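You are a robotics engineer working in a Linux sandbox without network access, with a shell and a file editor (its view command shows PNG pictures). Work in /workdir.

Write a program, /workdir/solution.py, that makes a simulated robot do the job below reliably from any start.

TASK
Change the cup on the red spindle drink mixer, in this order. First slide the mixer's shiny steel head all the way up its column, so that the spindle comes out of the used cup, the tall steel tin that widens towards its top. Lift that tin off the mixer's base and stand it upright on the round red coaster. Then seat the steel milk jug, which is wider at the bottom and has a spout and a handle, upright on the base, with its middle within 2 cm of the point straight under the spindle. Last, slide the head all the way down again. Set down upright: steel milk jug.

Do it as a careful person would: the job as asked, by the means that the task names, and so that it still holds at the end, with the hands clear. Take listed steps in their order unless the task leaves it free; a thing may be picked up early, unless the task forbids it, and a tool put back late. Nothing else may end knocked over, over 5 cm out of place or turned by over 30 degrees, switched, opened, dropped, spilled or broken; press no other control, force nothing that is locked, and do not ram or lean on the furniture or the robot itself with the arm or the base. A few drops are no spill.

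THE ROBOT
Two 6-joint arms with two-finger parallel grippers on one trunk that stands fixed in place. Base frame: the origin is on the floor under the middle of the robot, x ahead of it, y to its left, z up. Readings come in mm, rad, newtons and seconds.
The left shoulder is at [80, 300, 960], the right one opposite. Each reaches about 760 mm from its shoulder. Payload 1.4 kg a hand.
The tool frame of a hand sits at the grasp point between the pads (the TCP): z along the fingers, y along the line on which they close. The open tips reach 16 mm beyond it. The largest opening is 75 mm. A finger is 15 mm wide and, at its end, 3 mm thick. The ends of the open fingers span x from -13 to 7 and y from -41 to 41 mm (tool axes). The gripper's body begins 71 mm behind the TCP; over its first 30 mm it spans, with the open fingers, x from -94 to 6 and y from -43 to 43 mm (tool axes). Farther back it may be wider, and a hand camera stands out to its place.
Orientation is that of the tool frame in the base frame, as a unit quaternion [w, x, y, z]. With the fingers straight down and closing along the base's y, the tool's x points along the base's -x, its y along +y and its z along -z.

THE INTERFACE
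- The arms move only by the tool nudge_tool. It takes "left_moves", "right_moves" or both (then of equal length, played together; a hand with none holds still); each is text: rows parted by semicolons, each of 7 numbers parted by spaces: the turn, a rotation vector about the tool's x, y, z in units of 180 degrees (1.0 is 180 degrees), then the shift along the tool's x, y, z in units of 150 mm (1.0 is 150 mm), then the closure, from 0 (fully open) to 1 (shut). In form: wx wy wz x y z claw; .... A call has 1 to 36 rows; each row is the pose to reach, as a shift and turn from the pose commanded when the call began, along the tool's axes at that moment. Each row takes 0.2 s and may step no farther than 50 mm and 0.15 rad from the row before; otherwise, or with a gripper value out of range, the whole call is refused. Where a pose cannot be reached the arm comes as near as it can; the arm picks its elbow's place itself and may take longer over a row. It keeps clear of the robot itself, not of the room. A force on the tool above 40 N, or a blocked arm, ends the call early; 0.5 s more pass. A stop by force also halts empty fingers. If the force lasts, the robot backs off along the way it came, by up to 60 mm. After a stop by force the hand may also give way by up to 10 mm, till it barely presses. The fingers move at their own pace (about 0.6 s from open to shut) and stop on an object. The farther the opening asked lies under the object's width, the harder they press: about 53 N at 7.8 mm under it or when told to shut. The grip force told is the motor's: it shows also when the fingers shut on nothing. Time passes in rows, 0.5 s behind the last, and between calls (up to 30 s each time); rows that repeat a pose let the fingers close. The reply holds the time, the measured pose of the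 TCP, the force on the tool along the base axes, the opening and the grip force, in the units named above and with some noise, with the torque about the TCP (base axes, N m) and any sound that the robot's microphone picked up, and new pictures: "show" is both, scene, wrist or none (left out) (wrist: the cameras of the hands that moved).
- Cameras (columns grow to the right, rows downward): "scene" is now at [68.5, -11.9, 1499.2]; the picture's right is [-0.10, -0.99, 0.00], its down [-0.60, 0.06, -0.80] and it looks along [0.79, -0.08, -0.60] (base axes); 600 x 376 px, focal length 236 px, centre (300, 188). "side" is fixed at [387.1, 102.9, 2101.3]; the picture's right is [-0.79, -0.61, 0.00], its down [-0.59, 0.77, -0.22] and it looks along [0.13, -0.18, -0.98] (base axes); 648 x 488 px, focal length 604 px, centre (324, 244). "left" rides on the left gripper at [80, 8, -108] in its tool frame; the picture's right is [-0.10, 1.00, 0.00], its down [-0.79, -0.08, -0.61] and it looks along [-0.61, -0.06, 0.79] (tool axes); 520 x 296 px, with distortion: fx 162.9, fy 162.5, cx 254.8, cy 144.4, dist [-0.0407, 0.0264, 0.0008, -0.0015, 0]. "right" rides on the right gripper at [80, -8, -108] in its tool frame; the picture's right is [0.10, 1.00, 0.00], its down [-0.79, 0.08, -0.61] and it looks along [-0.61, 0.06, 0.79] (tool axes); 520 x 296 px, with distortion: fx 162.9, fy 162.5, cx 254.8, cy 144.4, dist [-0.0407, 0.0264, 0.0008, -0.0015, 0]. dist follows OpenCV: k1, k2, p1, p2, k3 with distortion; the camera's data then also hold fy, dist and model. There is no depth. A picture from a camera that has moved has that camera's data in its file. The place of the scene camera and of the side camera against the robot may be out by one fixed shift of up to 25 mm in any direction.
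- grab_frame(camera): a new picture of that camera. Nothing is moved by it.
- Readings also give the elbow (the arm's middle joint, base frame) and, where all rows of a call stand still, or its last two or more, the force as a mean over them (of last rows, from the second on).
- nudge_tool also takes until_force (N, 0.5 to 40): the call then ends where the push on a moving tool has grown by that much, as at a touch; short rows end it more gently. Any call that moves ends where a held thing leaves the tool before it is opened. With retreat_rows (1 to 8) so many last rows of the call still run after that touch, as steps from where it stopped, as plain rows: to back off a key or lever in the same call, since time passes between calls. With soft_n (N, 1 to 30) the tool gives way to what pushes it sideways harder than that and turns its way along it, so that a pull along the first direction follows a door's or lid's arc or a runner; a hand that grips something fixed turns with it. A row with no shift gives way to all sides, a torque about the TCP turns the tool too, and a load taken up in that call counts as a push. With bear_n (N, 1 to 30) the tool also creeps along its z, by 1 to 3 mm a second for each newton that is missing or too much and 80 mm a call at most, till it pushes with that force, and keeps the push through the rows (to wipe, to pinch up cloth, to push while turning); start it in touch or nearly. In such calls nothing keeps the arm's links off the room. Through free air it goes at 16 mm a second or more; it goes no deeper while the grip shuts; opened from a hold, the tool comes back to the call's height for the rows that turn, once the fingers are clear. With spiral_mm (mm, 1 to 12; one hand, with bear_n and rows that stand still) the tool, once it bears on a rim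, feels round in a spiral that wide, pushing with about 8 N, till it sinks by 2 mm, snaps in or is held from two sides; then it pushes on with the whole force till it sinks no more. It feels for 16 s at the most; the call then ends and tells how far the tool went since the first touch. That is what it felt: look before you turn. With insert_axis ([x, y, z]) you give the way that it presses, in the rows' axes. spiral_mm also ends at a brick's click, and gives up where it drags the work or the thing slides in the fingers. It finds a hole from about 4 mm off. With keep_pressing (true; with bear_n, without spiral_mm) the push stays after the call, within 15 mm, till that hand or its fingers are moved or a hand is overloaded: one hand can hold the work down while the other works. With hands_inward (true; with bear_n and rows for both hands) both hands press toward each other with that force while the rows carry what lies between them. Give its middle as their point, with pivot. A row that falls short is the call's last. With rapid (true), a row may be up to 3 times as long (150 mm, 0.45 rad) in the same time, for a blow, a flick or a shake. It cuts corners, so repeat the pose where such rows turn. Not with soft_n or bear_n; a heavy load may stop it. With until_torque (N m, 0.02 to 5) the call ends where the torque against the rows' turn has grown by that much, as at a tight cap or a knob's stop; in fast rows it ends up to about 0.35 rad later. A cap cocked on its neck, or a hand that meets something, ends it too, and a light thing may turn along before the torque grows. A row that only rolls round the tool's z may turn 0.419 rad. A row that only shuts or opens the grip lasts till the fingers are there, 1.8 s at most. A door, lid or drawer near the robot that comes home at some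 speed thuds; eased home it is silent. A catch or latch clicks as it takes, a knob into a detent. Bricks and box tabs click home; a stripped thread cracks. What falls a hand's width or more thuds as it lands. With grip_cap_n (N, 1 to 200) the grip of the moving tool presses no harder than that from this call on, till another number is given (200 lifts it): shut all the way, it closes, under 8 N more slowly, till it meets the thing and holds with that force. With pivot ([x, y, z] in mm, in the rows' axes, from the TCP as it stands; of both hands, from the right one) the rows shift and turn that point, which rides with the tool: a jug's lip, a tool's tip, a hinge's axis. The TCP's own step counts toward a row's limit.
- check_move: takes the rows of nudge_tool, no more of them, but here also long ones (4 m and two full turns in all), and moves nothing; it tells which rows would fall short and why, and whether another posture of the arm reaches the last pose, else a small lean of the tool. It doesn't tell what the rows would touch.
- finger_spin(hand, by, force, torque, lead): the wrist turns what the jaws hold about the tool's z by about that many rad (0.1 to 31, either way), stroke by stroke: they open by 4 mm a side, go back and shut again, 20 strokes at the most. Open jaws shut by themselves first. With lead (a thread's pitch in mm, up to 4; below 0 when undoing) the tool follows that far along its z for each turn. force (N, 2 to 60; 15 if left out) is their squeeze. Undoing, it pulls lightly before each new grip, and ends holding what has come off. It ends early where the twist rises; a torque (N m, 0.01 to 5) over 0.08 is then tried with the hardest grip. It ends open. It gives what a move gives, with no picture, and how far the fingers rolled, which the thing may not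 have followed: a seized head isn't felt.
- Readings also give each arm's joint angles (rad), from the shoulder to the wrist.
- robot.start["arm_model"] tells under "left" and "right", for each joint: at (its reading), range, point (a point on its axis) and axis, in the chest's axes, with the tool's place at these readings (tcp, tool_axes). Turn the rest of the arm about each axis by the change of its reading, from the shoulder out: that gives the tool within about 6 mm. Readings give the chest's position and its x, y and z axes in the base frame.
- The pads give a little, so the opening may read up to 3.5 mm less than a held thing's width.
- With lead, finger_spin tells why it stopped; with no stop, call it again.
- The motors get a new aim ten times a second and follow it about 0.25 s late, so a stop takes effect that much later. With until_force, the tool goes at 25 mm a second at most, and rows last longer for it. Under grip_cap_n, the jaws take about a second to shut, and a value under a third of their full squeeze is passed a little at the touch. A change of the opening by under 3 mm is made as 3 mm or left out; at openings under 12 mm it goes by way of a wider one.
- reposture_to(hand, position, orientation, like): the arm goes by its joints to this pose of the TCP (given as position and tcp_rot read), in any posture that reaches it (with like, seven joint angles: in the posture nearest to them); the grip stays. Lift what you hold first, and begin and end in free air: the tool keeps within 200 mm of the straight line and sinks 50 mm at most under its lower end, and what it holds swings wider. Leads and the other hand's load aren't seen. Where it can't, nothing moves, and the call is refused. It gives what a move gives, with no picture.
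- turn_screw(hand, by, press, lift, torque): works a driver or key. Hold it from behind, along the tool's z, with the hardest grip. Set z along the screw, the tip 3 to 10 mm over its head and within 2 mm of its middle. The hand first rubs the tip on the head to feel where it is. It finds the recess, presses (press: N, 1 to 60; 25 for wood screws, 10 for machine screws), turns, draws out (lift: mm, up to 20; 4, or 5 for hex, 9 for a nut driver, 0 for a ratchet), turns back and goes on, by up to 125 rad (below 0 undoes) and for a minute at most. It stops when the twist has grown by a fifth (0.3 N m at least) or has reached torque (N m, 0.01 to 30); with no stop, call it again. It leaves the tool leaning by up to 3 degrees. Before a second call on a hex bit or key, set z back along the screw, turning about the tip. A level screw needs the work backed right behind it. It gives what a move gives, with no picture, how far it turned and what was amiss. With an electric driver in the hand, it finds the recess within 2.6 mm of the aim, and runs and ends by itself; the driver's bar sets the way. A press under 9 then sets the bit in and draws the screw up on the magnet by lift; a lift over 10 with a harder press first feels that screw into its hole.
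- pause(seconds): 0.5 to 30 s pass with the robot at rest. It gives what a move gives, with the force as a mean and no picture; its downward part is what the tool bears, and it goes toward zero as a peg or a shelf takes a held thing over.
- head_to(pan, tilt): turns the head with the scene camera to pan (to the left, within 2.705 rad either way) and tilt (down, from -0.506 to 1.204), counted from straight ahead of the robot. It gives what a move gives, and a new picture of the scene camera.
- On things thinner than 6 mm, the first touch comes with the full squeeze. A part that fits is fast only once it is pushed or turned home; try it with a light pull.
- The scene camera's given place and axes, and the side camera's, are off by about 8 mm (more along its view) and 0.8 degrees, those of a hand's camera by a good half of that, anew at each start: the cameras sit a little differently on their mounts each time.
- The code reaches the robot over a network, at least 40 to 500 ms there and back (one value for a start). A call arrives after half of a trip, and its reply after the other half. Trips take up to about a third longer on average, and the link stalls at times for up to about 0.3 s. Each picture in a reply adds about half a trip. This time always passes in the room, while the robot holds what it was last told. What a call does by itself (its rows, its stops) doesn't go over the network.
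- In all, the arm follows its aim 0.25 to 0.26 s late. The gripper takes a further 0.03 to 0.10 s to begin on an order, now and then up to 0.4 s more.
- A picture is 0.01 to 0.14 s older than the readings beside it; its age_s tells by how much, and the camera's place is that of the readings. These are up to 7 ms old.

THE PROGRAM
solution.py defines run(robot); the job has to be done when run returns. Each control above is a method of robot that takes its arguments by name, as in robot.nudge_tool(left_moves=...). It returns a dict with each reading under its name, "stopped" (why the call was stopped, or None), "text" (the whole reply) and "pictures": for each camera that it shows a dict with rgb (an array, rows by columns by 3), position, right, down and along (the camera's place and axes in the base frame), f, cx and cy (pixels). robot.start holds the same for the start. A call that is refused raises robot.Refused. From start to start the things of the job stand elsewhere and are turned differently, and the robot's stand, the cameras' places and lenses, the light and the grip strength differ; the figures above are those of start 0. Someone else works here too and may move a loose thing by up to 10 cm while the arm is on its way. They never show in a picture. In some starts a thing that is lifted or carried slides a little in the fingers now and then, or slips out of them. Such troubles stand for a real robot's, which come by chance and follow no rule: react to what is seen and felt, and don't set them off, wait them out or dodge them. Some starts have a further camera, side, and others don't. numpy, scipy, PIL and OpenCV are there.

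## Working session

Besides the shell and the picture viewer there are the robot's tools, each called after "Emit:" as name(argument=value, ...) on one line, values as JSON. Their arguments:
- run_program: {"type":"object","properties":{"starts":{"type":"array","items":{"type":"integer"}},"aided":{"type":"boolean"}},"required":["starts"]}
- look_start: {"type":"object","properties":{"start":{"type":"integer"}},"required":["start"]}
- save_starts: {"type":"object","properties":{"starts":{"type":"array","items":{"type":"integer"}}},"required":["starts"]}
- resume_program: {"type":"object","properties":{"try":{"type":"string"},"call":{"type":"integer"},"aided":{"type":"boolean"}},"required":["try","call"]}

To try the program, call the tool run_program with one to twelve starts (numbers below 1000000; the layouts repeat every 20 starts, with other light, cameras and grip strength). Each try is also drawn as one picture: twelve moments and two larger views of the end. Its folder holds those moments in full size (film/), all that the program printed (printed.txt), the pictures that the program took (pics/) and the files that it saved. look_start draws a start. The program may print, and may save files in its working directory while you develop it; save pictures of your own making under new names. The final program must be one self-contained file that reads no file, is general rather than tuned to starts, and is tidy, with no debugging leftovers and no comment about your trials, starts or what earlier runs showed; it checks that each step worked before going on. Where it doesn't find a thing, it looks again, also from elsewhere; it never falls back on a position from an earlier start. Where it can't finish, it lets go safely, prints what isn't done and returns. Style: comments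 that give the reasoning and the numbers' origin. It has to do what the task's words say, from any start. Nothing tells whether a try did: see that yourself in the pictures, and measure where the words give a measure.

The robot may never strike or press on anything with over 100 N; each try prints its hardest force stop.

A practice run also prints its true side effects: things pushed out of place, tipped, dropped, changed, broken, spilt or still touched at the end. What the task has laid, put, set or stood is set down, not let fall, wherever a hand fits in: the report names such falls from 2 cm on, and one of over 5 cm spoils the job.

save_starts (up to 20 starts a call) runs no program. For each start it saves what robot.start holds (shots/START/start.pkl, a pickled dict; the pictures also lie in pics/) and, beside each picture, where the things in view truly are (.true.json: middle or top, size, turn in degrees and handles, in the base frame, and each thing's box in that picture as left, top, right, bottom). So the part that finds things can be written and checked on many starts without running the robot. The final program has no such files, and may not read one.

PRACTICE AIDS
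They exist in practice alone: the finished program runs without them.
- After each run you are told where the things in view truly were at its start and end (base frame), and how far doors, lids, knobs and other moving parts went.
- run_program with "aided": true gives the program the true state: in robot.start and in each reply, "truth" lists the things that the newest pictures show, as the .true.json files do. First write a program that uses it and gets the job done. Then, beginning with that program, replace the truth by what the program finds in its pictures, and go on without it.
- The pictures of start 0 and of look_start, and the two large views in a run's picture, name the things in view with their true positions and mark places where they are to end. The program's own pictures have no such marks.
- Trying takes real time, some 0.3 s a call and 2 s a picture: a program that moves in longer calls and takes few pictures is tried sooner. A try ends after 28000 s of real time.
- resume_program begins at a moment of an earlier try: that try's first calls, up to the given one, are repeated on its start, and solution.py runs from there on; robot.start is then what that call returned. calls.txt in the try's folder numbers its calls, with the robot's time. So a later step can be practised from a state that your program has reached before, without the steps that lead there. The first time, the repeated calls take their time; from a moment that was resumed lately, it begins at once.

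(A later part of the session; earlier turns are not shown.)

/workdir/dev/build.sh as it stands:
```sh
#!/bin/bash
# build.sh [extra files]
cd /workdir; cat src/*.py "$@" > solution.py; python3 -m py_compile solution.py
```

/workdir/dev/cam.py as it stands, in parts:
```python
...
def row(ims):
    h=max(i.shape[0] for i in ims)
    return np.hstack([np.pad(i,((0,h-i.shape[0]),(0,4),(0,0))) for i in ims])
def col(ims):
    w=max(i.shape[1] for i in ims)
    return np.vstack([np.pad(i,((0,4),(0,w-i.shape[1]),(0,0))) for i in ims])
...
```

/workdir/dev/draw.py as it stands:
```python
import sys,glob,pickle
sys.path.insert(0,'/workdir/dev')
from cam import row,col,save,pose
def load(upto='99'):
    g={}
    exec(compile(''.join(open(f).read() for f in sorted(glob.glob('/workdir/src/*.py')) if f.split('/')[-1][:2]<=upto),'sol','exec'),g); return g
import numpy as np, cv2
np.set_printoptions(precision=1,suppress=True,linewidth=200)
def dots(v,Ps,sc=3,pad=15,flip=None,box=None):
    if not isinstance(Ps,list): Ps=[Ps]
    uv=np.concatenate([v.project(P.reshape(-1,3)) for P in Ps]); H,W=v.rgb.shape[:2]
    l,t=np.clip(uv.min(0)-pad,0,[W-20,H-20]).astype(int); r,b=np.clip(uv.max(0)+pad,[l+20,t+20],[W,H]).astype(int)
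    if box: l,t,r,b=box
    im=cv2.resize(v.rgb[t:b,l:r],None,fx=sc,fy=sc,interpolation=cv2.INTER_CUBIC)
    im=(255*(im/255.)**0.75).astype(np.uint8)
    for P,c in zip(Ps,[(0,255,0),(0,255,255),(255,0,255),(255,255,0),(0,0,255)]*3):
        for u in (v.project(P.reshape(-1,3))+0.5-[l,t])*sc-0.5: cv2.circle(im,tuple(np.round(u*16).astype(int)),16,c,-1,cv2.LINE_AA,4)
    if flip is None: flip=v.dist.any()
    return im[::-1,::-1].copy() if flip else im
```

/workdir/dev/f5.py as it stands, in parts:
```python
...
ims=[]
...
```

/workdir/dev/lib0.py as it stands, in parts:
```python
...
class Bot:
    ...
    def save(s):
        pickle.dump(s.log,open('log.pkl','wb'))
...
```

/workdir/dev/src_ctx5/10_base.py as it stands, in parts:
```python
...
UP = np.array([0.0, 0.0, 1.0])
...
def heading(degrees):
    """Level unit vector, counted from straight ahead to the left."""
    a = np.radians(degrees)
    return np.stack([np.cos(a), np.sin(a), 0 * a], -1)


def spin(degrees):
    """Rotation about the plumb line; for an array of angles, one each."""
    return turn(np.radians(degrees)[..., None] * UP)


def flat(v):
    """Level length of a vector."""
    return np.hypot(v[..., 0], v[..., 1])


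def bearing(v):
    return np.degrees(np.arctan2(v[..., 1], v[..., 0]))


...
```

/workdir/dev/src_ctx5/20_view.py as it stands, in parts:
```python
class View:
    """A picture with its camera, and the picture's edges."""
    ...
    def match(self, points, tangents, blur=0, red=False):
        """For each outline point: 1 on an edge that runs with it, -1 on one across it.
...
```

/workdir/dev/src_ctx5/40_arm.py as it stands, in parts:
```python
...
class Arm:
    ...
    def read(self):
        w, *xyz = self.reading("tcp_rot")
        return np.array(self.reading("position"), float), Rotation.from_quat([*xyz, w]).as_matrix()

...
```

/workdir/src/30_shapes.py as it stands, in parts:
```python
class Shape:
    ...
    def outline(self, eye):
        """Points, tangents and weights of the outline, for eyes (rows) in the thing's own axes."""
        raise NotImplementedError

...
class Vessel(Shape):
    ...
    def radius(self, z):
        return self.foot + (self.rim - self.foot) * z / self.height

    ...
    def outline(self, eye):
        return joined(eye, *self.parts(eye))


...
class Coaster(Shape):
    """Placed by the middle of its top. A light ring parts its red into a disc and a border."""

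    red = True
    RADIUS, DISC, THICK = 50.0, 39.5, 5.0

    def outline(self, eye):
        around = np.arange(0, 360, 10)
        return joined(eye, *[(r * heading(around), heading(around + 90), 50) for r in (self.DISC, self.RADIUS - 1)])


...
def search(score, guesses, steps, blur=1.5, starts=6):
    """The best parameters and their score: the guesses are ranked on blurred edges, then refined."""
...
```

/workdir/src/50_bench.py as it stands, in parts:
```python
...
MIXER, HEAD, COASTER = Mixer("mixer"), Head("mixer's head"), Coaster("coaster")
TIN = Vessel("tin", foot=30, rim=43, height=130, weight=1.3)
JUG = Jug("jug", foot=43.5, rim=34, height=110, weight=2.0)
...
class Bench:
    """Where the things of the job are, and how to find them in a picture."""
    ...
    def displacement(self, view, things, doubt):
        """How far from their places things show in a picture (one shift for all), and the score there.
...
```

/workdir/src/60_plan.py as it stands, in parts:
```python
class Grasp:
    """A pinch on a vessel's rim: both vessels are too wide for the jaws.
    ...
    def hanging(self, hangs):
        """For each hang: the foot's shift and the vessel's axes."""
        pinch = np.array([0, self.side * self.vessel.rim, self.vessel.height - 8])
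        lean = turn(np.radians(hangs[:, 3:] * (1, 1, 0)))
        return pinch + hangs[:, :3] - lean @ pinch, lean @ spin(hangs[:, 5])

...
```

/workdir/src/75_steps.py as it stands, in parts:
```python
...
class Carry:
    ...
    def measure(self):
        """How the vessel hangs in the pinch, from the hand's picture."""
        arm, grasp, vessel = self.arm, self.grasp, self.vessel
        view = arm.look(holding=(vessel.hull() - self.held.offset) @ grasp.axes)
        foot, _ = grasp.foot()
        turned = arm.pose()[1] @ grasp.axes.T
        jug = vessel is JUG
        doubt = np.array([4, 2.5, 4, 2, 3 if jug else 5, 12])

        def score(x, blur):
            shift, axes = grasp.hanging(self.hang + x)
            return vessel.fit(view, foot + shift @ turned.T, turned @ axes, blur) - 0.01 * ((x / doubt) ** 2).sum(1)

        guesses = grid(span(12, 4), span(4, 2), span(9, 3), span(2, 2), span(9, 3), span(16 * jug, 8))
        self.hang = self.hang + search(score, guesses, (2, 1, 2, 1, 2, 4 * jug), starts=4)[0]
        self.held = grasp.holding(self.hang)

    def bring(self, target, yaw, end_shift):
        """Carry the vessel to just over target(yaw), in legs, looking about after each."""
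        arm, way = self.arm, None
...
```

```bash
cd /workdir; cat dev/f5.py; cat > dev/g1.py <<'EOF'
from draw import *
g=load('60'); globals().update({k:v for k,v in g.items() if not k.startswith('__')})
def mk(e):
    v=View.__new__(View); v.__dict__.update(e['v']); v._fields={}; return v
acc=[]; ims=[]
for f in sorted(glob.glob('/workdir/runs/016_*/ev.pkl')):
    for e in pickle.load(open(f,'rb')):
        if e['kind']=='disp' and e['things']==['jug']:
            v=mk(e); P=e['place']['jug']+e['r'][0]
            d=v.eye-P
            if flat(d)<150: continue
            rs=np.arange(20,56,0.5); zs=np.arange(-5,120,1.)
            out=[]
            for s in (-1,1):
                u=heading(bearing(d)+s*np.degrees(np.arccos(40/flat(d))))
                pts=P+rs[None,:,None]*u+zs[:,None,None]*UP
                m,_=v.match(pts,np.broadcast_to(UP,pts.shape))
                out.append(m)
            acc.append(np.hstack([out[0][:,::-1],out[1]]))
            if len(ims)<8 and len(acc)%4==0:
                pts,_,_=JUG.outline(((v.eye-P)@spin(e['yaw']['jug']))[None]); ims.append(dots(v,P+pts[0][::3]@spin(e['yaw']['jug']).T,sc=4,pad=6))
a=np.mean(acc,0); print(len(acc))
n=len(rs)
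for i in range(5,len(zs),8): print(zs[i],rs[::-1][np.argmax(a[i-2:i+3,:n].mean(0))],rs[np.argmax(a[i-2:i+3,n:].mean(0))],round(JUG.radius(zs[i]),1),a[i].max().round(2))
im=cv2.resize((np.clip(a[::-1],0,1)*255).astype(np.uint8),None,fx=2,fy=4)
save(col([row([np.dstack([im]*3)]+ims[:3]),row(ims[3:])]),'/tmp/a.png')
EOF
python3 dev/g1.py
```

```text
from draw import *
import re
g=load(); View=g['View']; UP=g['UP']; heading=g['heading']; JUG=g['JUG']; TIN=g['TIN']; spin=g['spin']
ims=[]
for s in ('62','63','65','66'):
    EV=pickle.load(open(f'runs/016_start{s}/ev.pkl','rb'))
    txt=open(f'runs/016_start{s}/dbg.txt').read().split('PLAN jug')[-1]
    l=[x for x in txt.split('\n') if 'HANG' in x][0]; i=int(l.split()[1]); hang=np.array(re.search(r'\[([^]]*)\]',l).group(1).split(),float)
    e=[e for e in EV if e['kind']=='look' and e['i']==i][0]
    v=View.__new__(View); v.__dict__.update(e['v'])
    class A: side=-1; pose=lambda s:e['pose']
    gr=g['Grasp'](A(),JUG,-1,25); foot,yaw=gr.foot(); turned=e['pose'][1]@gr.axes.T
    out=[]
    for h in (hang,hang*[0,0,0,0,0,1]):
        (sh,),(ax,)=gr.hanging(h[None]); R=turned@ax; p=foot+turned@sh
        P,_,w=JUG.outline(((v.eye-p)@R)[None]); out.append(P[0][w[0]>0]@R.T+p)
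    ims.append(dots(v,out,sc=2,box=(170,0,470,296))); print(s,hang,e['T']['steel milk jug']['tilt'])
save('/tmp/a.png',col([row(ims[:2]),row(ims[2:])]))
34
0.0 42.5 43.5 43.5 0.42
8.0 43.0 43.5 42.8 0.44
16.0 42.5 42.5 42.1 0.45
24.0 42.0 42.0 41.4 0.48
32.0 41.5 41.0 40.7 0.5
40.0 41.0 40.5 40.0 0.54
48.0 40.0 39.5 39.4 0.57
56.0 39.0 38.5 38.7 0.6
64.0 38.0 37.5 38.0 0.54
72.0 37.5 36.5 37.3 0.59
80.0 36.0 22.5 36.6 0.55
88.0 35.5 23.5 35.9 0.5
96.0 33.0 31.0 35.2 0.37
104.0 34.0 32.5 34.5 0.45
112.0 34.5 24.0 33.8 0.37Traceback (most recent call last):
  File "/workdir/dev/g1.py", line 26, in <module>
    save(col([row([np.dstack([im]*3)]+ims[:3]),row(ims[3:])]),'/tmp/a.png')
    ~~~~^^^^^^^^^^^^^^^^^^^^^^^^^^^^^^^^^^^^^^^^^^^^^^^^^^^^^^^^^^^^^^^^^^^
  File "/workdir/dev/cam.py", line 30, in save
    def save(f,im): cv2.imwrite(f,im[...,::-1])
                                  ~~^^^^^^^^^^
TypeError: string indices must be integers, not 'tuple'
```

```bash
cd /workdir; sed -i "s#^save(\(.*\),'/tmp/a.png')#save('/tmp/a.png',\1)#" dev/g1.py; python3 dev/g1.py >/dev/null
```

```text
(no output)
```

View /tmp/a.png

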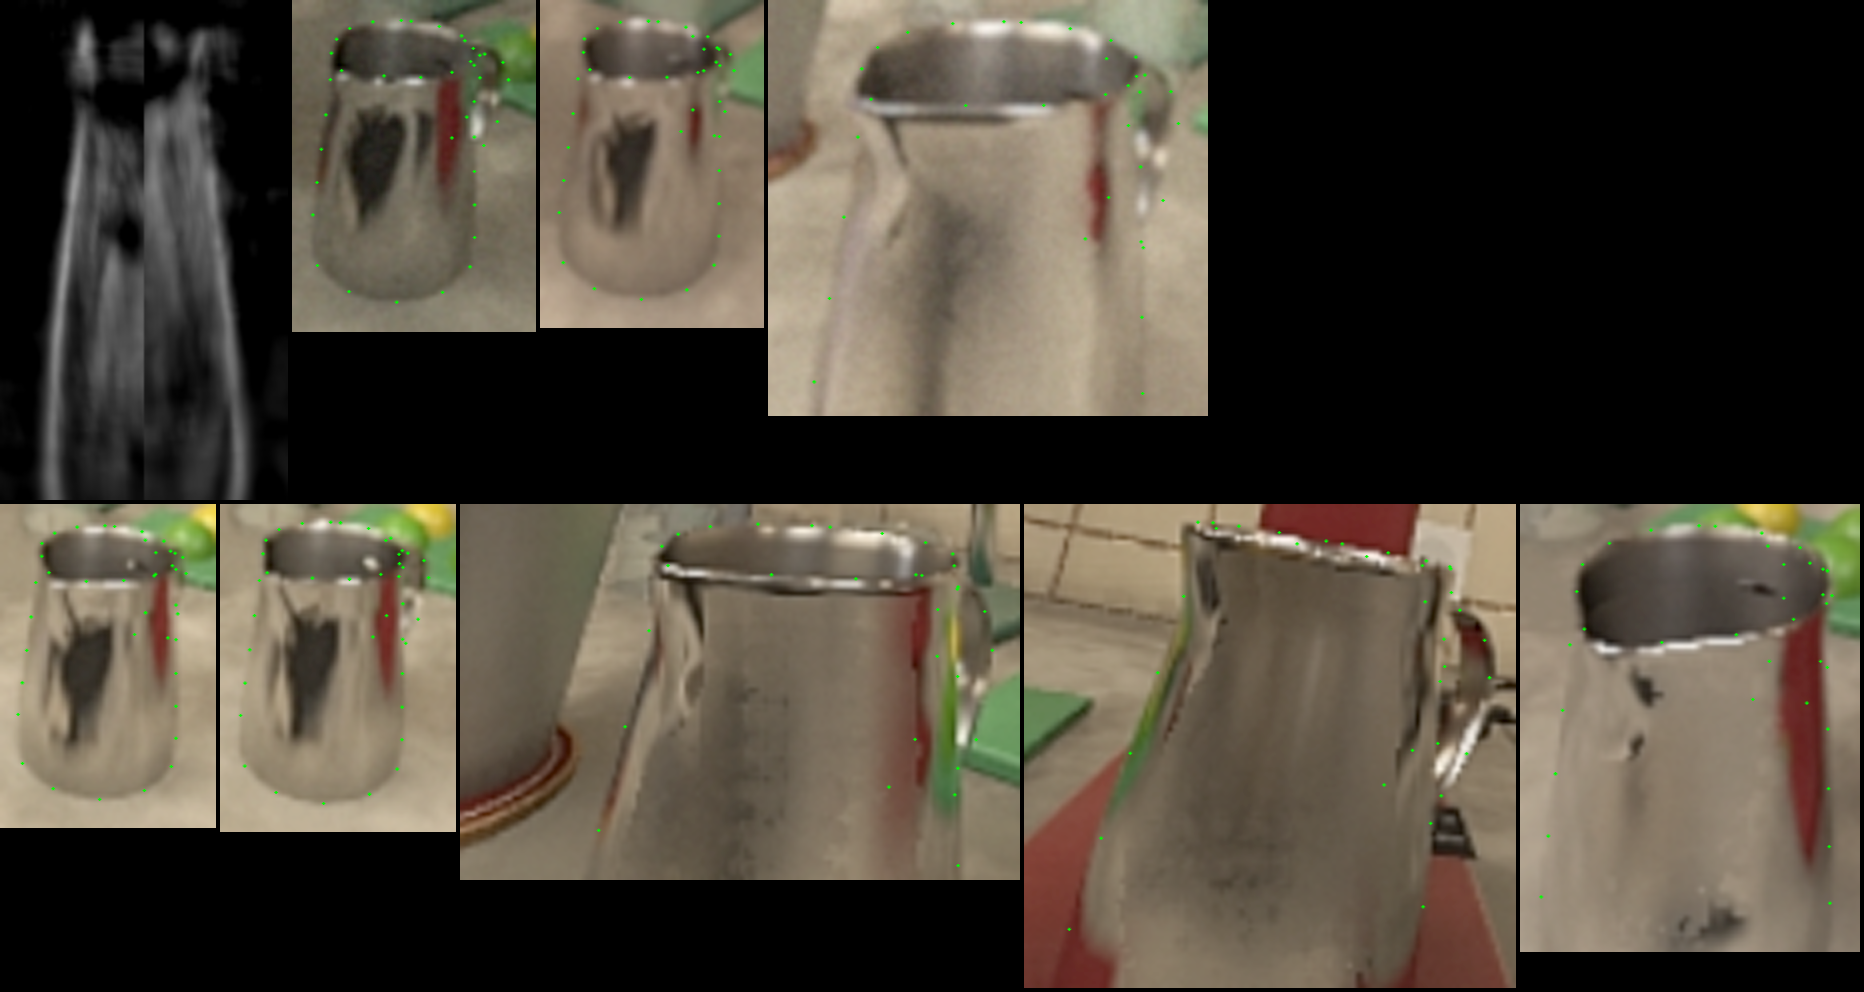

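```bash
cd /workdir; cat > dev/g2.py <<'EOF'
from draw import *
import re
g=load('60'); globals().update({k:v for k,v in g.items() if not k.startswith('__')})
num=lambda s:np.array(re.findall(r'-?\d+\.?\d*',s),float)
rows={'jug':[],'tin':[]}
for f in sorted(f for r in sys.argv[1:] for f in glob.glob(f'/workdir/runs/{r}_*/dbg.txt')):
    aim=hang=None
    for l in open(f):
        if 'PLAN' in l: w=l.split(); ves,arm,side,pitch=w[3],w[4],int(w[5]),int(w[6]); yaw=float(w[-1]); stop='None' not in l; aim=None
        if 'HANG' in l: hang=num(re.search(r'HANG \[([^]]*)\]',l).group(1)); tilt=re.search(r'tilt (\d+)',l).group(1)
        if 'AIM' in l: aim=num(l.split('AIM')[1])[:3]; goal=num(l.split('true goal')[1])[:3]
        if 'let_go' in l and aim is not None:
            T=num(l.split('T[')[1])
            if T[3]>1: continue
            class A: side=-1
            gr=Grasp(A(),JUG if ves=='jug' else TIN,side,pitch); sh=gr.hanging(hang[None])[0][0]
            e=spin(-yaw)@(T[:3]-aim); e2=spin(-yaw)@(T[:3]-goal)
            rows[ves].append((f.split('/')[-2][-9:],arm[0],side,pitch,yaw,'stop' if stop else 'goal',hang,sh[:2],tilt,e[:2],None if stop else e2[:2])); aim=None
for v in rows:
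    print(v)
    for r in sorted(rows[v],key=lambda r:(r[5],r[1],r[2])): print(*r)
EOF
python3 dev/g2.py 015 016 | sed -E 's/ +/ /g'
```

```text
jug
6_start60 r -1 25 -10.0 goal [ 6. 5.2 -4. -0.5 -11.5 -54. ] [26.4 4.3] 9 [-0.3 -5. ] [-5. 1.4]
6_start62 r -1 25 0.0 goal [ 2. 2.2 -8. 3. -7.5 -33. ] [15.2 7.5] 5 [-6.8 -6.3] [-13.5 -1.9]
6_start63 r -1 25 0.0 goal [ 5.5 2.2 -2. 2.5 -7. -38. ] [17.8 6.6] 5 [-9.8 -9.7] [-16.1 -4.8]
6_start64 r -1 25 0.0 goal [ 2. 3.2 -2. 1.8 -10. -35. ] [19.6 6.4] 7 [-4.1 -2.7] [-10.7 1.9]
6_start65 r -1 25 0.0 goal [ 1.5 5.5 -2. 2.2 -3.5 -43. ] [7.7 9.4] 3 [ -5.8 -10.6] [-11.7 -5.1]
6_start66 r -1 25 0.0 goal [ 3. 2.8 -6.5 2. -8.5 -37. ] [18. 6.3] 6 [-7.1 -7.7] [-13.5 -2.9]
6_start67 r -1 25 0.0 goal [ 5. 3. -3. 0.8 -9. -36. ] [20.9 4.4] 7 [-5.1 -0.9] [-11.6 3.8]
6_start69 r -1 25 0.0 goal [ 5.5 2.2 -7. 3. -8. -35. ] [19.6 7.5] 5 [-12.3 -8.9] [-18.9 -4.3]
6_start69 r -1 25 0.0 goal [ 2.5 2. -8. 2. -10. -25. ] [20.1 5.5] 4 [-12.1 -2.7] [-19.4 0.7]
6_start70 r -1 25 -10.0 goal [ 3.5 1. -3.5 4. -11.5 -19. ] [23.6 8. ] 8 [-12.3 -12.3] [-19.9 -9.7]
6_start70 r -1 25 0.0 goal [ -2. -0.2 -3. -0.8 -2. -32. ] [ 1.6 -1.6] 1 [ 2.9 -4.5] [-3.9 -0.3]
tin
6_start64 l -1 25 0.0 goal [-3. -1.2 -3.5 -0.5 -4.5 0. ] [ 6.6 -2.3] 5 [10.5 -7. ] [11. -3.]
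6_start60 l 1 25 -10.0 goal [-1. -0.8 -1. -0.5 -7.5 0. ] [14.9 -1.9] 5 [ 0.7 -0.8] [1.8 1.3]
6_start63 l 1 35 -10.0 goal [-7.5 1.2 -5. -1. 0. 0. ] [-7.5 -0.9] 4 [12.6 -1.2] [14.5 -1.5]
6_start63 l 1 35 -10.0 goal [-7. 0.5 -4.5 -0.8 -0.5 0. ] [-5.9 -1.2] 1 [4.5 4.4] [5.4 4. ]
6_start65 l 1 35 0.0 goal [-2.5 -4.2 -1. -0.8 -4. 0. ] [ 6. -5.9] 2 [10.8 1.2] [11. 6.]
6_start66 l 1 35 0.0 goal [ 0. -3.8 -0.5 -1. -2.5 0. ] [ 5.3 -5.9] 3 [19.9 1.7] [20. 3.]
6_start66 l 1 35 0.0 goal [-2.5 -1.8 1.5 -0.8 -0.5 0. ] [-1.4 -3.5] 1 [2.9 0.7] [3. 2.]
6_start67 l 1 35 0.0 goal [-4.5 -4. 0.5 -1.5 -2.5 0. ] [ 0.8 -7.2] 4 [19. -6.] [19. 0.]
6_start67 l 1 35 0.0 goal [-6.5 -3.8 3.5 -0.2 -2. 0. ] [-2.2 -4.2] 2 [ 9. -9.] [ 9. -3.]
6_start68 l 1 25 0.0 goal [-2.5 0.5 -6. 1.8 -9. 0. ] [16.7 4.3] 10 [17.3 -2.1] [16. 2.]
6_start69 l 1 35 0.0 goal [ 2. -3.5 1. -0.5 -6. 0. ] [14.7 -4.6] 9 [11.7 -1.8] [12. 1.]
6_start70 l 1 35 -10.0 goal [ 3.5 -0.5 0. 0.8 -3. 0. ] [9.9 1.2] 2 [18.4 -1.3] [16.6 -2.1]
6_start70 l 1 35 -10.0 goal [ 7.5 -3. 0.5 -1. -9. 0. ] [26.5 -5.1] 8 [ 1.7 13. ] [-1.3 13. ]
6_start71 l 1 25 0.0 goal [-3.5 -6. -4.5 0.5 0. 0. ] [-3.5 -4.9] 0 [17. -6.1] [17. -9.]
6_start62 r -1 35 50.0 goal [-10. -3. -2.5 -0.2 -2. 0. ] [-5.7 -3.4] 2 [9.7 1. ] [8.6 0.7]
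6_start60 r -1 25 20.0 stop [ 0. 3.5 0. 1.2 -0.5 0. ] [1.1 6. ] 1 [ 0.9 -0.3] None
6_start61 r -1 25 20.0 stop [ 4. 3.2 0.5 0. -11. 0. ] [27.3 3.2] 10 [ 2.4 -5.1] None
6_start63 r -1 25 20.0 stop [ 0. -1.5 -3. 0. -5.5 0. ] [11.7 -1.5] 6 [2.2 0.3] None
6_start64 r -1 25 20.0 stop [ 3. 2.8 1.5 0.5 -7. 0. ] [17.8 3.9] 4 [-0.4 -4.1] None
6_start65 r -1 25 30.0 stop [-11.5 -1. 2.5 0.2 -1. 0. ] [-9.4 -0.6] 1 [ 2.1 -10.4] None
6_start66 r -1 25 40.0 stop [-6. -1. -3.5 -0.5 -2.5 0. ] [-0.7 -2.1] 2 [4.7 2.5] None
6_start67 r -1 35 30.0 stop [-4.5 -1.8 6. 1.2 -3. 0. ] [1.9 0.7] 2 [ 0.9 -0.5] None
6_start69 r -1 25 40.0 stop [-12.5 -4. 0.5 0. -6.5 0. ] [ 1.3 -4. ] 6 [-0.9 2.1] None
6_start70 r -1 25 30.0 stop [-7. -2.8 -2.5 -0.5 -2. 0. ] [-2.7 -3.9] 2 [7.5 4.9] None
```

```bash
cd /workdir; for s in 60 63 64 65 66 67 69 70; do echo == $s; awk '/PLAN tin/{p=/None/} /PLAN jug/{p=0} p' runs/016_start$s/dbg.txt | grep -E "coaster'|align|find tin 45|AIM|let_go|SURVEY" | sed -E 's/ +/ /g; s/\[ /[/g; s/bend \[[^]]*\]//; s/jug .*coaster/coaster/; s/trim \[[^]]*\]//' | cut -c1-130 | awk '/SURVEY/{print; exit} {print}' | tail -12; done
```

```text
== 60
168.0 65 align left shift [13.7 12.8 5.6]  true shift [-4.6 9.4 5.6]
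175.5 67 disp ['coaster'] [2.7 -8.7 -8.9] 0.40
175.5 67 align left shift [16.3 4.1 -3.4]  true shift [-2.2 1.6 -3.4]
179.0 69 align left shift [14. 15.2 5.2]  true shift [-4.3 11.9 5.2]
181.9 71 align left shift [11.7 14.1 0.2]  true shift [-6.5 10.7 0.2]
234.6 97 AIM [618.4 192.9 905. ] true goal [617. 191. 905.]
246.2 104 let_go foot [568.6 200.8 953.2] op 27.6  T[619. 192. 905.] tilt 0 yaw 24.0
248.2 106 find tin 45 [600.6 188.1 905. ] yaw 0 0.21 err [1.5 0.4 0. ] T[619. 192. 905.] tilt 0 yaw 24.0
254.2 109 SURVEY frame [-19.9 -4.4 0. ] yaw -0.8 lift 120 tin [600.6 188.1] e[1.5 0.4] coaster [598.5 188.5] e[1.4 1.9] jugyaw 1
== 63
160.9 68 align left shift [-10.7 7.7 8. ]  true shift [-19.7 14.2 8. ]
169.0 70 disp ['coaster'] [12.8 -2. -8.5] 0.49
169.0 70 align left shift [2.2 5.7 -0.6]  true shift [-13.8 10.7 -0.6]
173.0 72 align left shift [-6.6 5.2 8.6]  true shift [-15.6 11.7 8.6]
175.8 74 align left shift [-8.2 7.5 5.7]  true shift [-17.2 14. 5.7]
216.4 95 AIM [536.8 251.4 905. ] true goal [535. 252. 905.]
226.2 101 let_go foot [485.4 263.1 957.5] op 27.9  T[549. 248. 905.] tilt 0 yaw 23.0
228.2 103 find tin 45 [536.6 252.2 905. ] yaw 0 0.20 err [5.3 -1.4 0. ] T[549. 248. 905.] tilt 0 yaw 23.0
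233.6 106 SURVEY frame [-17.8 5.6 0. ] yaw 0.0 lift 120 tin [536.6 252.2] e[5.3 -1.4] coaster [519. 257.] e[1.8 -0.6] jugyaw -30
== 64
141.8 68 align left shift [-27.2 16.4 3.4]  true shift [-11.8 7. 3.4]
148.5 70 disp ['coaster'] [6.3 -4.6 -5. ] 0.49
148.5 70 align left shift [-20.9 11.8 -1.5]  true shift [-5.4 4.8 -1.5]
151.7 72 align left shift [-26.7 16.8 3.9]  true shift [-11.4 7.3 3.9]
155.0 75 align left shift [-28.9 15.1 2.1]  true shift [-13.6 5.7 2.1]
199.2 101 AIM [549.5 318. 905. ] true goal [549. 314. 905.]
208.4 108 let_go foot [494.6 318. 951.9] op 28.4  T[560. 311. 905.] tilt 0 yaw 10.0
210.2 110 find tin 45 [578.4 303.3 905. ] yaw 0 0.33 err [3.4 3.3 0. ] T[560. 311. 905.] tilt 0 yaw 10.0
214.3 113 SURVEY frame [15. -11. 0.] yaw 0.5 lift 120 tin [578.4 303.3] e[3.4 3.3] coaster [564.5 307. ] e[0.5 4. ] jugyaw 1
== 65
149.5 69 align left shift [-12.3 14.4 0.3]  true shift [1.7 18.5 0.3]
155.7 71 disp ['coaster'] [4.2 2.9 -8.8] 0.48
155.7 71 align left shift [-8.1 17.3 -8.5]  true shift [3.4 12.3 -8.5]
158.2 73 align left shift [-12.2 15.5 -0.6]  true shift [1.8 19.6 -0.6]
160.3 75 align left shift [-10.2 16.4 0. ]  true shift [3.8 20.4 0. ]
193.5 96 AIM [541.2 282.8 905. ] true goal [541. 278. 905.]
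201.7 102 let_go foot [494.5 283.3 961.8] op 27.5  T[552. 284. 905.] tilt 0 yaw 28.0
203.3 104 find tin 45 [583.9 281.3 905. ] yaw 0 0.25 err [20.6 7.1 0. ] T[552. 284. 905.] tilt 0 yaw 28.0
207.3 107 SURVEY frame [11.3 -9.8 0. ] yaw -1.5 lift 120 tin [566. 280.] e[2.7 5.8] coaster [552.5 273. ] e[0.2 4.8] jugyaw 13
== 66
171.0 76 align left shift [-8.3 15.6 3.3]  true shift [-5.6 2.4 3.3]
177.0 78 disp ['coaster'] [7.9 -4.7 -7. ] 0.45
177.0 78 align left shift [-0.3 10.9 -3.7]  true shift [-1.8 -1.1 -3.7]
179.2 80 align left shift [-11. 13.9 1.6]  true shift [-8.3 0.8 1.6]
181.6 82 align left shift [-6.1 12.9 6.2]  true shift [-3.4 -0.2 6.2]
209.6 100 AIM [558.1 319.3 905. ] true goal [558. 318. 905.]
218.2 106 let_go foot [508. 322.2 961. ] op 28.2  T[578. 321. 905.] tilt 0 yaw 69.0
219.9 108 find tin 45 [583.8 306.4 905. ] yaw 0 0.21 err [7.4 -1.3 0. ] T[578. 321. 905.] tilt 0 yaw 69.0
224.1 111 SURVEY frame [-1.6 -13.3 0. ] yaw -0.5 lift 120 tin [583.8 306.4] e[7.4 -1.3] coaster [556.5 306. ] e[0.1 1.3] jugyaw -2
== 67
173.2 68 align left shift [-16.1 -8.7 5.5]  true shift [-8.6 -3.8 5.5]
180.2 70 disp ['coaster'] [11.2 -5.8 -4.9] 0.44
180.2 70 align left shift [-4.9 -14.5 0.6]  true shift [0.1 -5.5 0.6]
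183.4 72 align left shift [-13.3 -8.1 6. ]  true shift [-5.8 -3.2 6. ]
186.4 74 align left shift [-14.6 -7.6 6.4]  true shift [-7. -2.7 6.4]
222.8 92 AIM [596. 271. 905.] true goal [596. 265. 905.]
232.7 98 let_go foot [546.2 271.1 956.8] op 28.4  T[615. 265. 905.] tilt 0 yaw 63.0
234.6 100 find tin 45 [625.3 273.2 905. ] yaw 0 0.23 err [5.2 5.2 0. ] T[615. 265. 905.] tilt 0 yaw 63.0
240.2 103 SURVEY frame [5. 3. 0.] yaw -1.5 lift 120 tin [625.3 273.2] e[5.2 5.2] coaster [601. 274.] e[-0. 6.] jugyaw -12
== 69
183.6 77 align left shift [-30.7 5.1 1. ]  true shift [-13.2 3.3 1. ]
189.5 79 disp ['coaster'] [17.9 0.1 -3.5] 0.44
189.5 79 align left shift [-12.8 5.2 -2.4]  true shift [-6.3 4.2 -2.4]
192.0 81 align left shift [-31.8 8.7 -0.4]  true shift [-14.3 6.9 -0.4]
194.4 83 !! TROUBLE in align the left hand's camera doesn't show the tin where it stood
200.3 86 SURVEY frame [6.2 -3.8 0. ] yaw 1.0 lift 120 tin [586.5 146.5] e[1.3 2.3] coaster [670.5 265. ] e[0.3 2.8] jugyaw 1
== 70
178.3 78 align left shift [0.8 -20.8 -7.5]  true shift [12.2 -3.9 -7.5]
184.7 80 disp ['coaster'] [13. -2. -7.7] 0.48
184.7 80 align left shift [13.8 -22.8 -15.3]  true shift [17.3 -4.8 -15.3]
187.6 82 align left shift [3.5 -20.7 -7.2]  true shift [15. -3.8 -7.2]
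190.1 84 align left shift [2.3 -19.5 -5. ]  true shift [13.7 -2.6 -5. ]
220.4 102 AIM [576.1 237.5 905. ] true goal [578. 238. 905.]
230.8 109 let_go foot [529.8 247. 964.3] op 28.1  T[594. 233. 905.] tilt 0 yaw 66.0
232.5 111 find tin 45 [623.6 239.9 900. ] yaw 0 0.22 err [24.3 -11.6 -5. ] T[594. 233. 905.] tilt 0 yaw 66.0
237.2 114 SURVEY frame [5.4 18.5 0. ] yaw 0.2 lift 120 tin [599.5 252. ] e[0.1 0.5] coaster [581.5 256. ] e[-2.9 -0.5] jugyaw -2
```

```bash
cd /workdir; python3 - <<'EOF'
def sub(f,a,b,n=1):
    s=open(f).read()
    assert s.count(a)==n,(f,a,s.count(a))
    open(f,'w').write(s.replace(a,b))
sub('src/30_shapes.py',"    RADIUS, DISC, THICK = 50.0, 39.5, 5.0\n","    RADIUS, THICK = 50.0, 5.0\n    RED_RADII = 38.5, 47.5\n")
sub('src/30_shapes.py',"for r in (self.DISC, self.RADIUS - 1)])","for r in self.RED_RADII])")
sub('src/75_steps.py','''starts=4)[0]
''','''starts=4)[0]
        if jug:
            # Its foot is off the picture and its flanks mirror the hand, so the fit overstates how it gives.
            self.hang *= (0.65, 0.2, 0.65, 0.2, 0.65, 1)
''')
EOF
cat > dev/g3.py <<'EOF'
from draw import *
g=load('60'); globals().update({k:v for k,v in g.items() if not k.startswith('__')})
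def mk(e):
    v=View.__new__(View); v.__dict__.update(e['v']); v._fields={}; return v
TH={t.name:t for t in (TIN,JUG,MIXER,HEAD,COASTER)}
def bench(e):
    b=Bench(); b.place={TH[k]:p for k,p in e['place'].items()}; b.yaw={TH[k]:p for k,p in e['yaw'].items()}; return b
if __name__=='__main__':
  for f in sorted(glob.glob('/workdir/runs/016_*/ev.pkl')):
    for e in pickle.load(open(f,'rb')):
        if e['kind']=='disp' and e['things']==['coaster']:
            r=bench(e).displacement(mk(e),[COASTER],e['doubt']); print(f[-14:-7],e['r'][0],'%.2f'%e['r'][1],'->',r[0]-e['r'][0],'%.2f'%r[1])
EOF
python3 dev/g3.py
```

```text
start60 [20.6  3.   0.7] 0.37 -> [-6.  -0.2  4.1] 0.38
start60 [ 2.7 -8.7 -8.9] 0.40 -> [-5.7  1.7  4.7] 0.41
start61 [13.2  5.3 -1.4] 0.45 -> [-8.3  0.1  6.1] 0.45
start61 [ 3.6 -3.7 -8.9] 0.43 -> [-7.7  1.5  6.4] 0.43
start61 [ 12.5 -12.7  -1.1] 0.42 -> [-7.3  1.5  5.6] 0.42
start61 [  3.6 -14.9 -11.3] 0.44 -> [-7.8  2.   6.5] 0.45
start61 [ 8.1 -7.3 -4.3] 0.41 -> [-6.1  1.2  4.7] 0.42
start61 [13.9 -1.3 -0.1] 0.41 -> [-7.3  1.5  5.6] 0.42
start61 [ 6.1 -5.3 -9.9] 0.44 -> [-7.7  1.5  6.3] 0.45
start61 [  0.5 -22.5  -9. ] 0.43 -> [-7.7  1.9  6.3] 0.43
start61 [ 6.5 -1.8 -6.3] 0.44 -> [-6.9  1.4  5.3] 0.44
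start61 [ 4.4 -8.5 -4.6] 0.41 -> [-5.5  1.1  3.8] 0.42
start61 [  3.4   3.4 -10.3] 0.44 -> [-5.1  1.5  4.3] 0.46
start61 [  0.7 -10.3  -9.6] 0.43 -> [-6.   1.6  4.7] 0.44
start62 [ 6.5 -3.8 -1.5] 0.43 -> [-8.7  0.4  6.8] 0.43
start62 [ 9.4 -2.6 -1.6] 0.46 -> [-4.2 -5.4  5.2] 0.46
start63 [ 3.6  5.2 -0. ] 0.45 -> [-8.8  0.8  6.7] 0.45
start63 [12.8 -2.  -8.5] 0.49 -> [-6.1  1.4  5. ] 0.50
start64 [-20.    9.7  -7.5] 0.48 -> [-8.2 -0.2  6.9] 0.48
start64 [ 6.3 -4.6 -5. ] 0.49 -> [-6.3  0.1  5. ] 0.50
start65 [-6.2  7.8 -7.2] 0.48 -> [-7.2  0.3  6. ] 0.49
start65 [ 4.2  2.9 -8.8] 0.48 -> [-7.6  0.2  6.2] 0.48
start66 [ 2.  11.4 -1.5] 0.45 -> [-6.5  0.2  4.8] 0.46
start66 [ 7.9 -4.7 -7. ] 0.45 -> [-8.1  0.2  6.5] 0.45
start67 [ -3.8 -17.5  -2.5] 0.44 -> [-6.7  0.   5. ] 0.45
start67 [11.2 -5.8 -4.9] 0.44 -> [-8.5  0.7  6.7] 0.44
start68 [24.3  5.3 -3.9] 0.43 -> [-10.2   0.3   7.8] 0.43
start68 [ 5.8 -9.1 -7. ] 0.44 -> [-7.   0.1  5.3] 0.45
start69 [-11.6   5.6  -4.1] 0.46 -> [-8.1  0.4  6.4] 0.47
start69 [17.9  0.1 -3.5] 0.44 -> [-7.7  0.2  5.6] 0.45
start69 [ 9.  -5.7 -4.8] 0.44 -> [-7.   0.2  5.3] 0.45
start70 [ 19.4 -27.1 -12.6] 0.46 -> [-9.6  1.1  7.3] 0.47
start70 [13.  -2.  -7.7] 0.48 -> [-8.1  1.6  6.6] 0.49
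start71 [  5.7 -18.7   2.7] 0.44 -> [-7.3  0.3  5.3] 0.45
start71 [  7.5 -11.3  -5.9] 0.46 -> [-6.8  0.7  4.8] 0.38
```

```bash
cd /workdir; dev/build.sh dev/log.py
```

```text
(no output)
```

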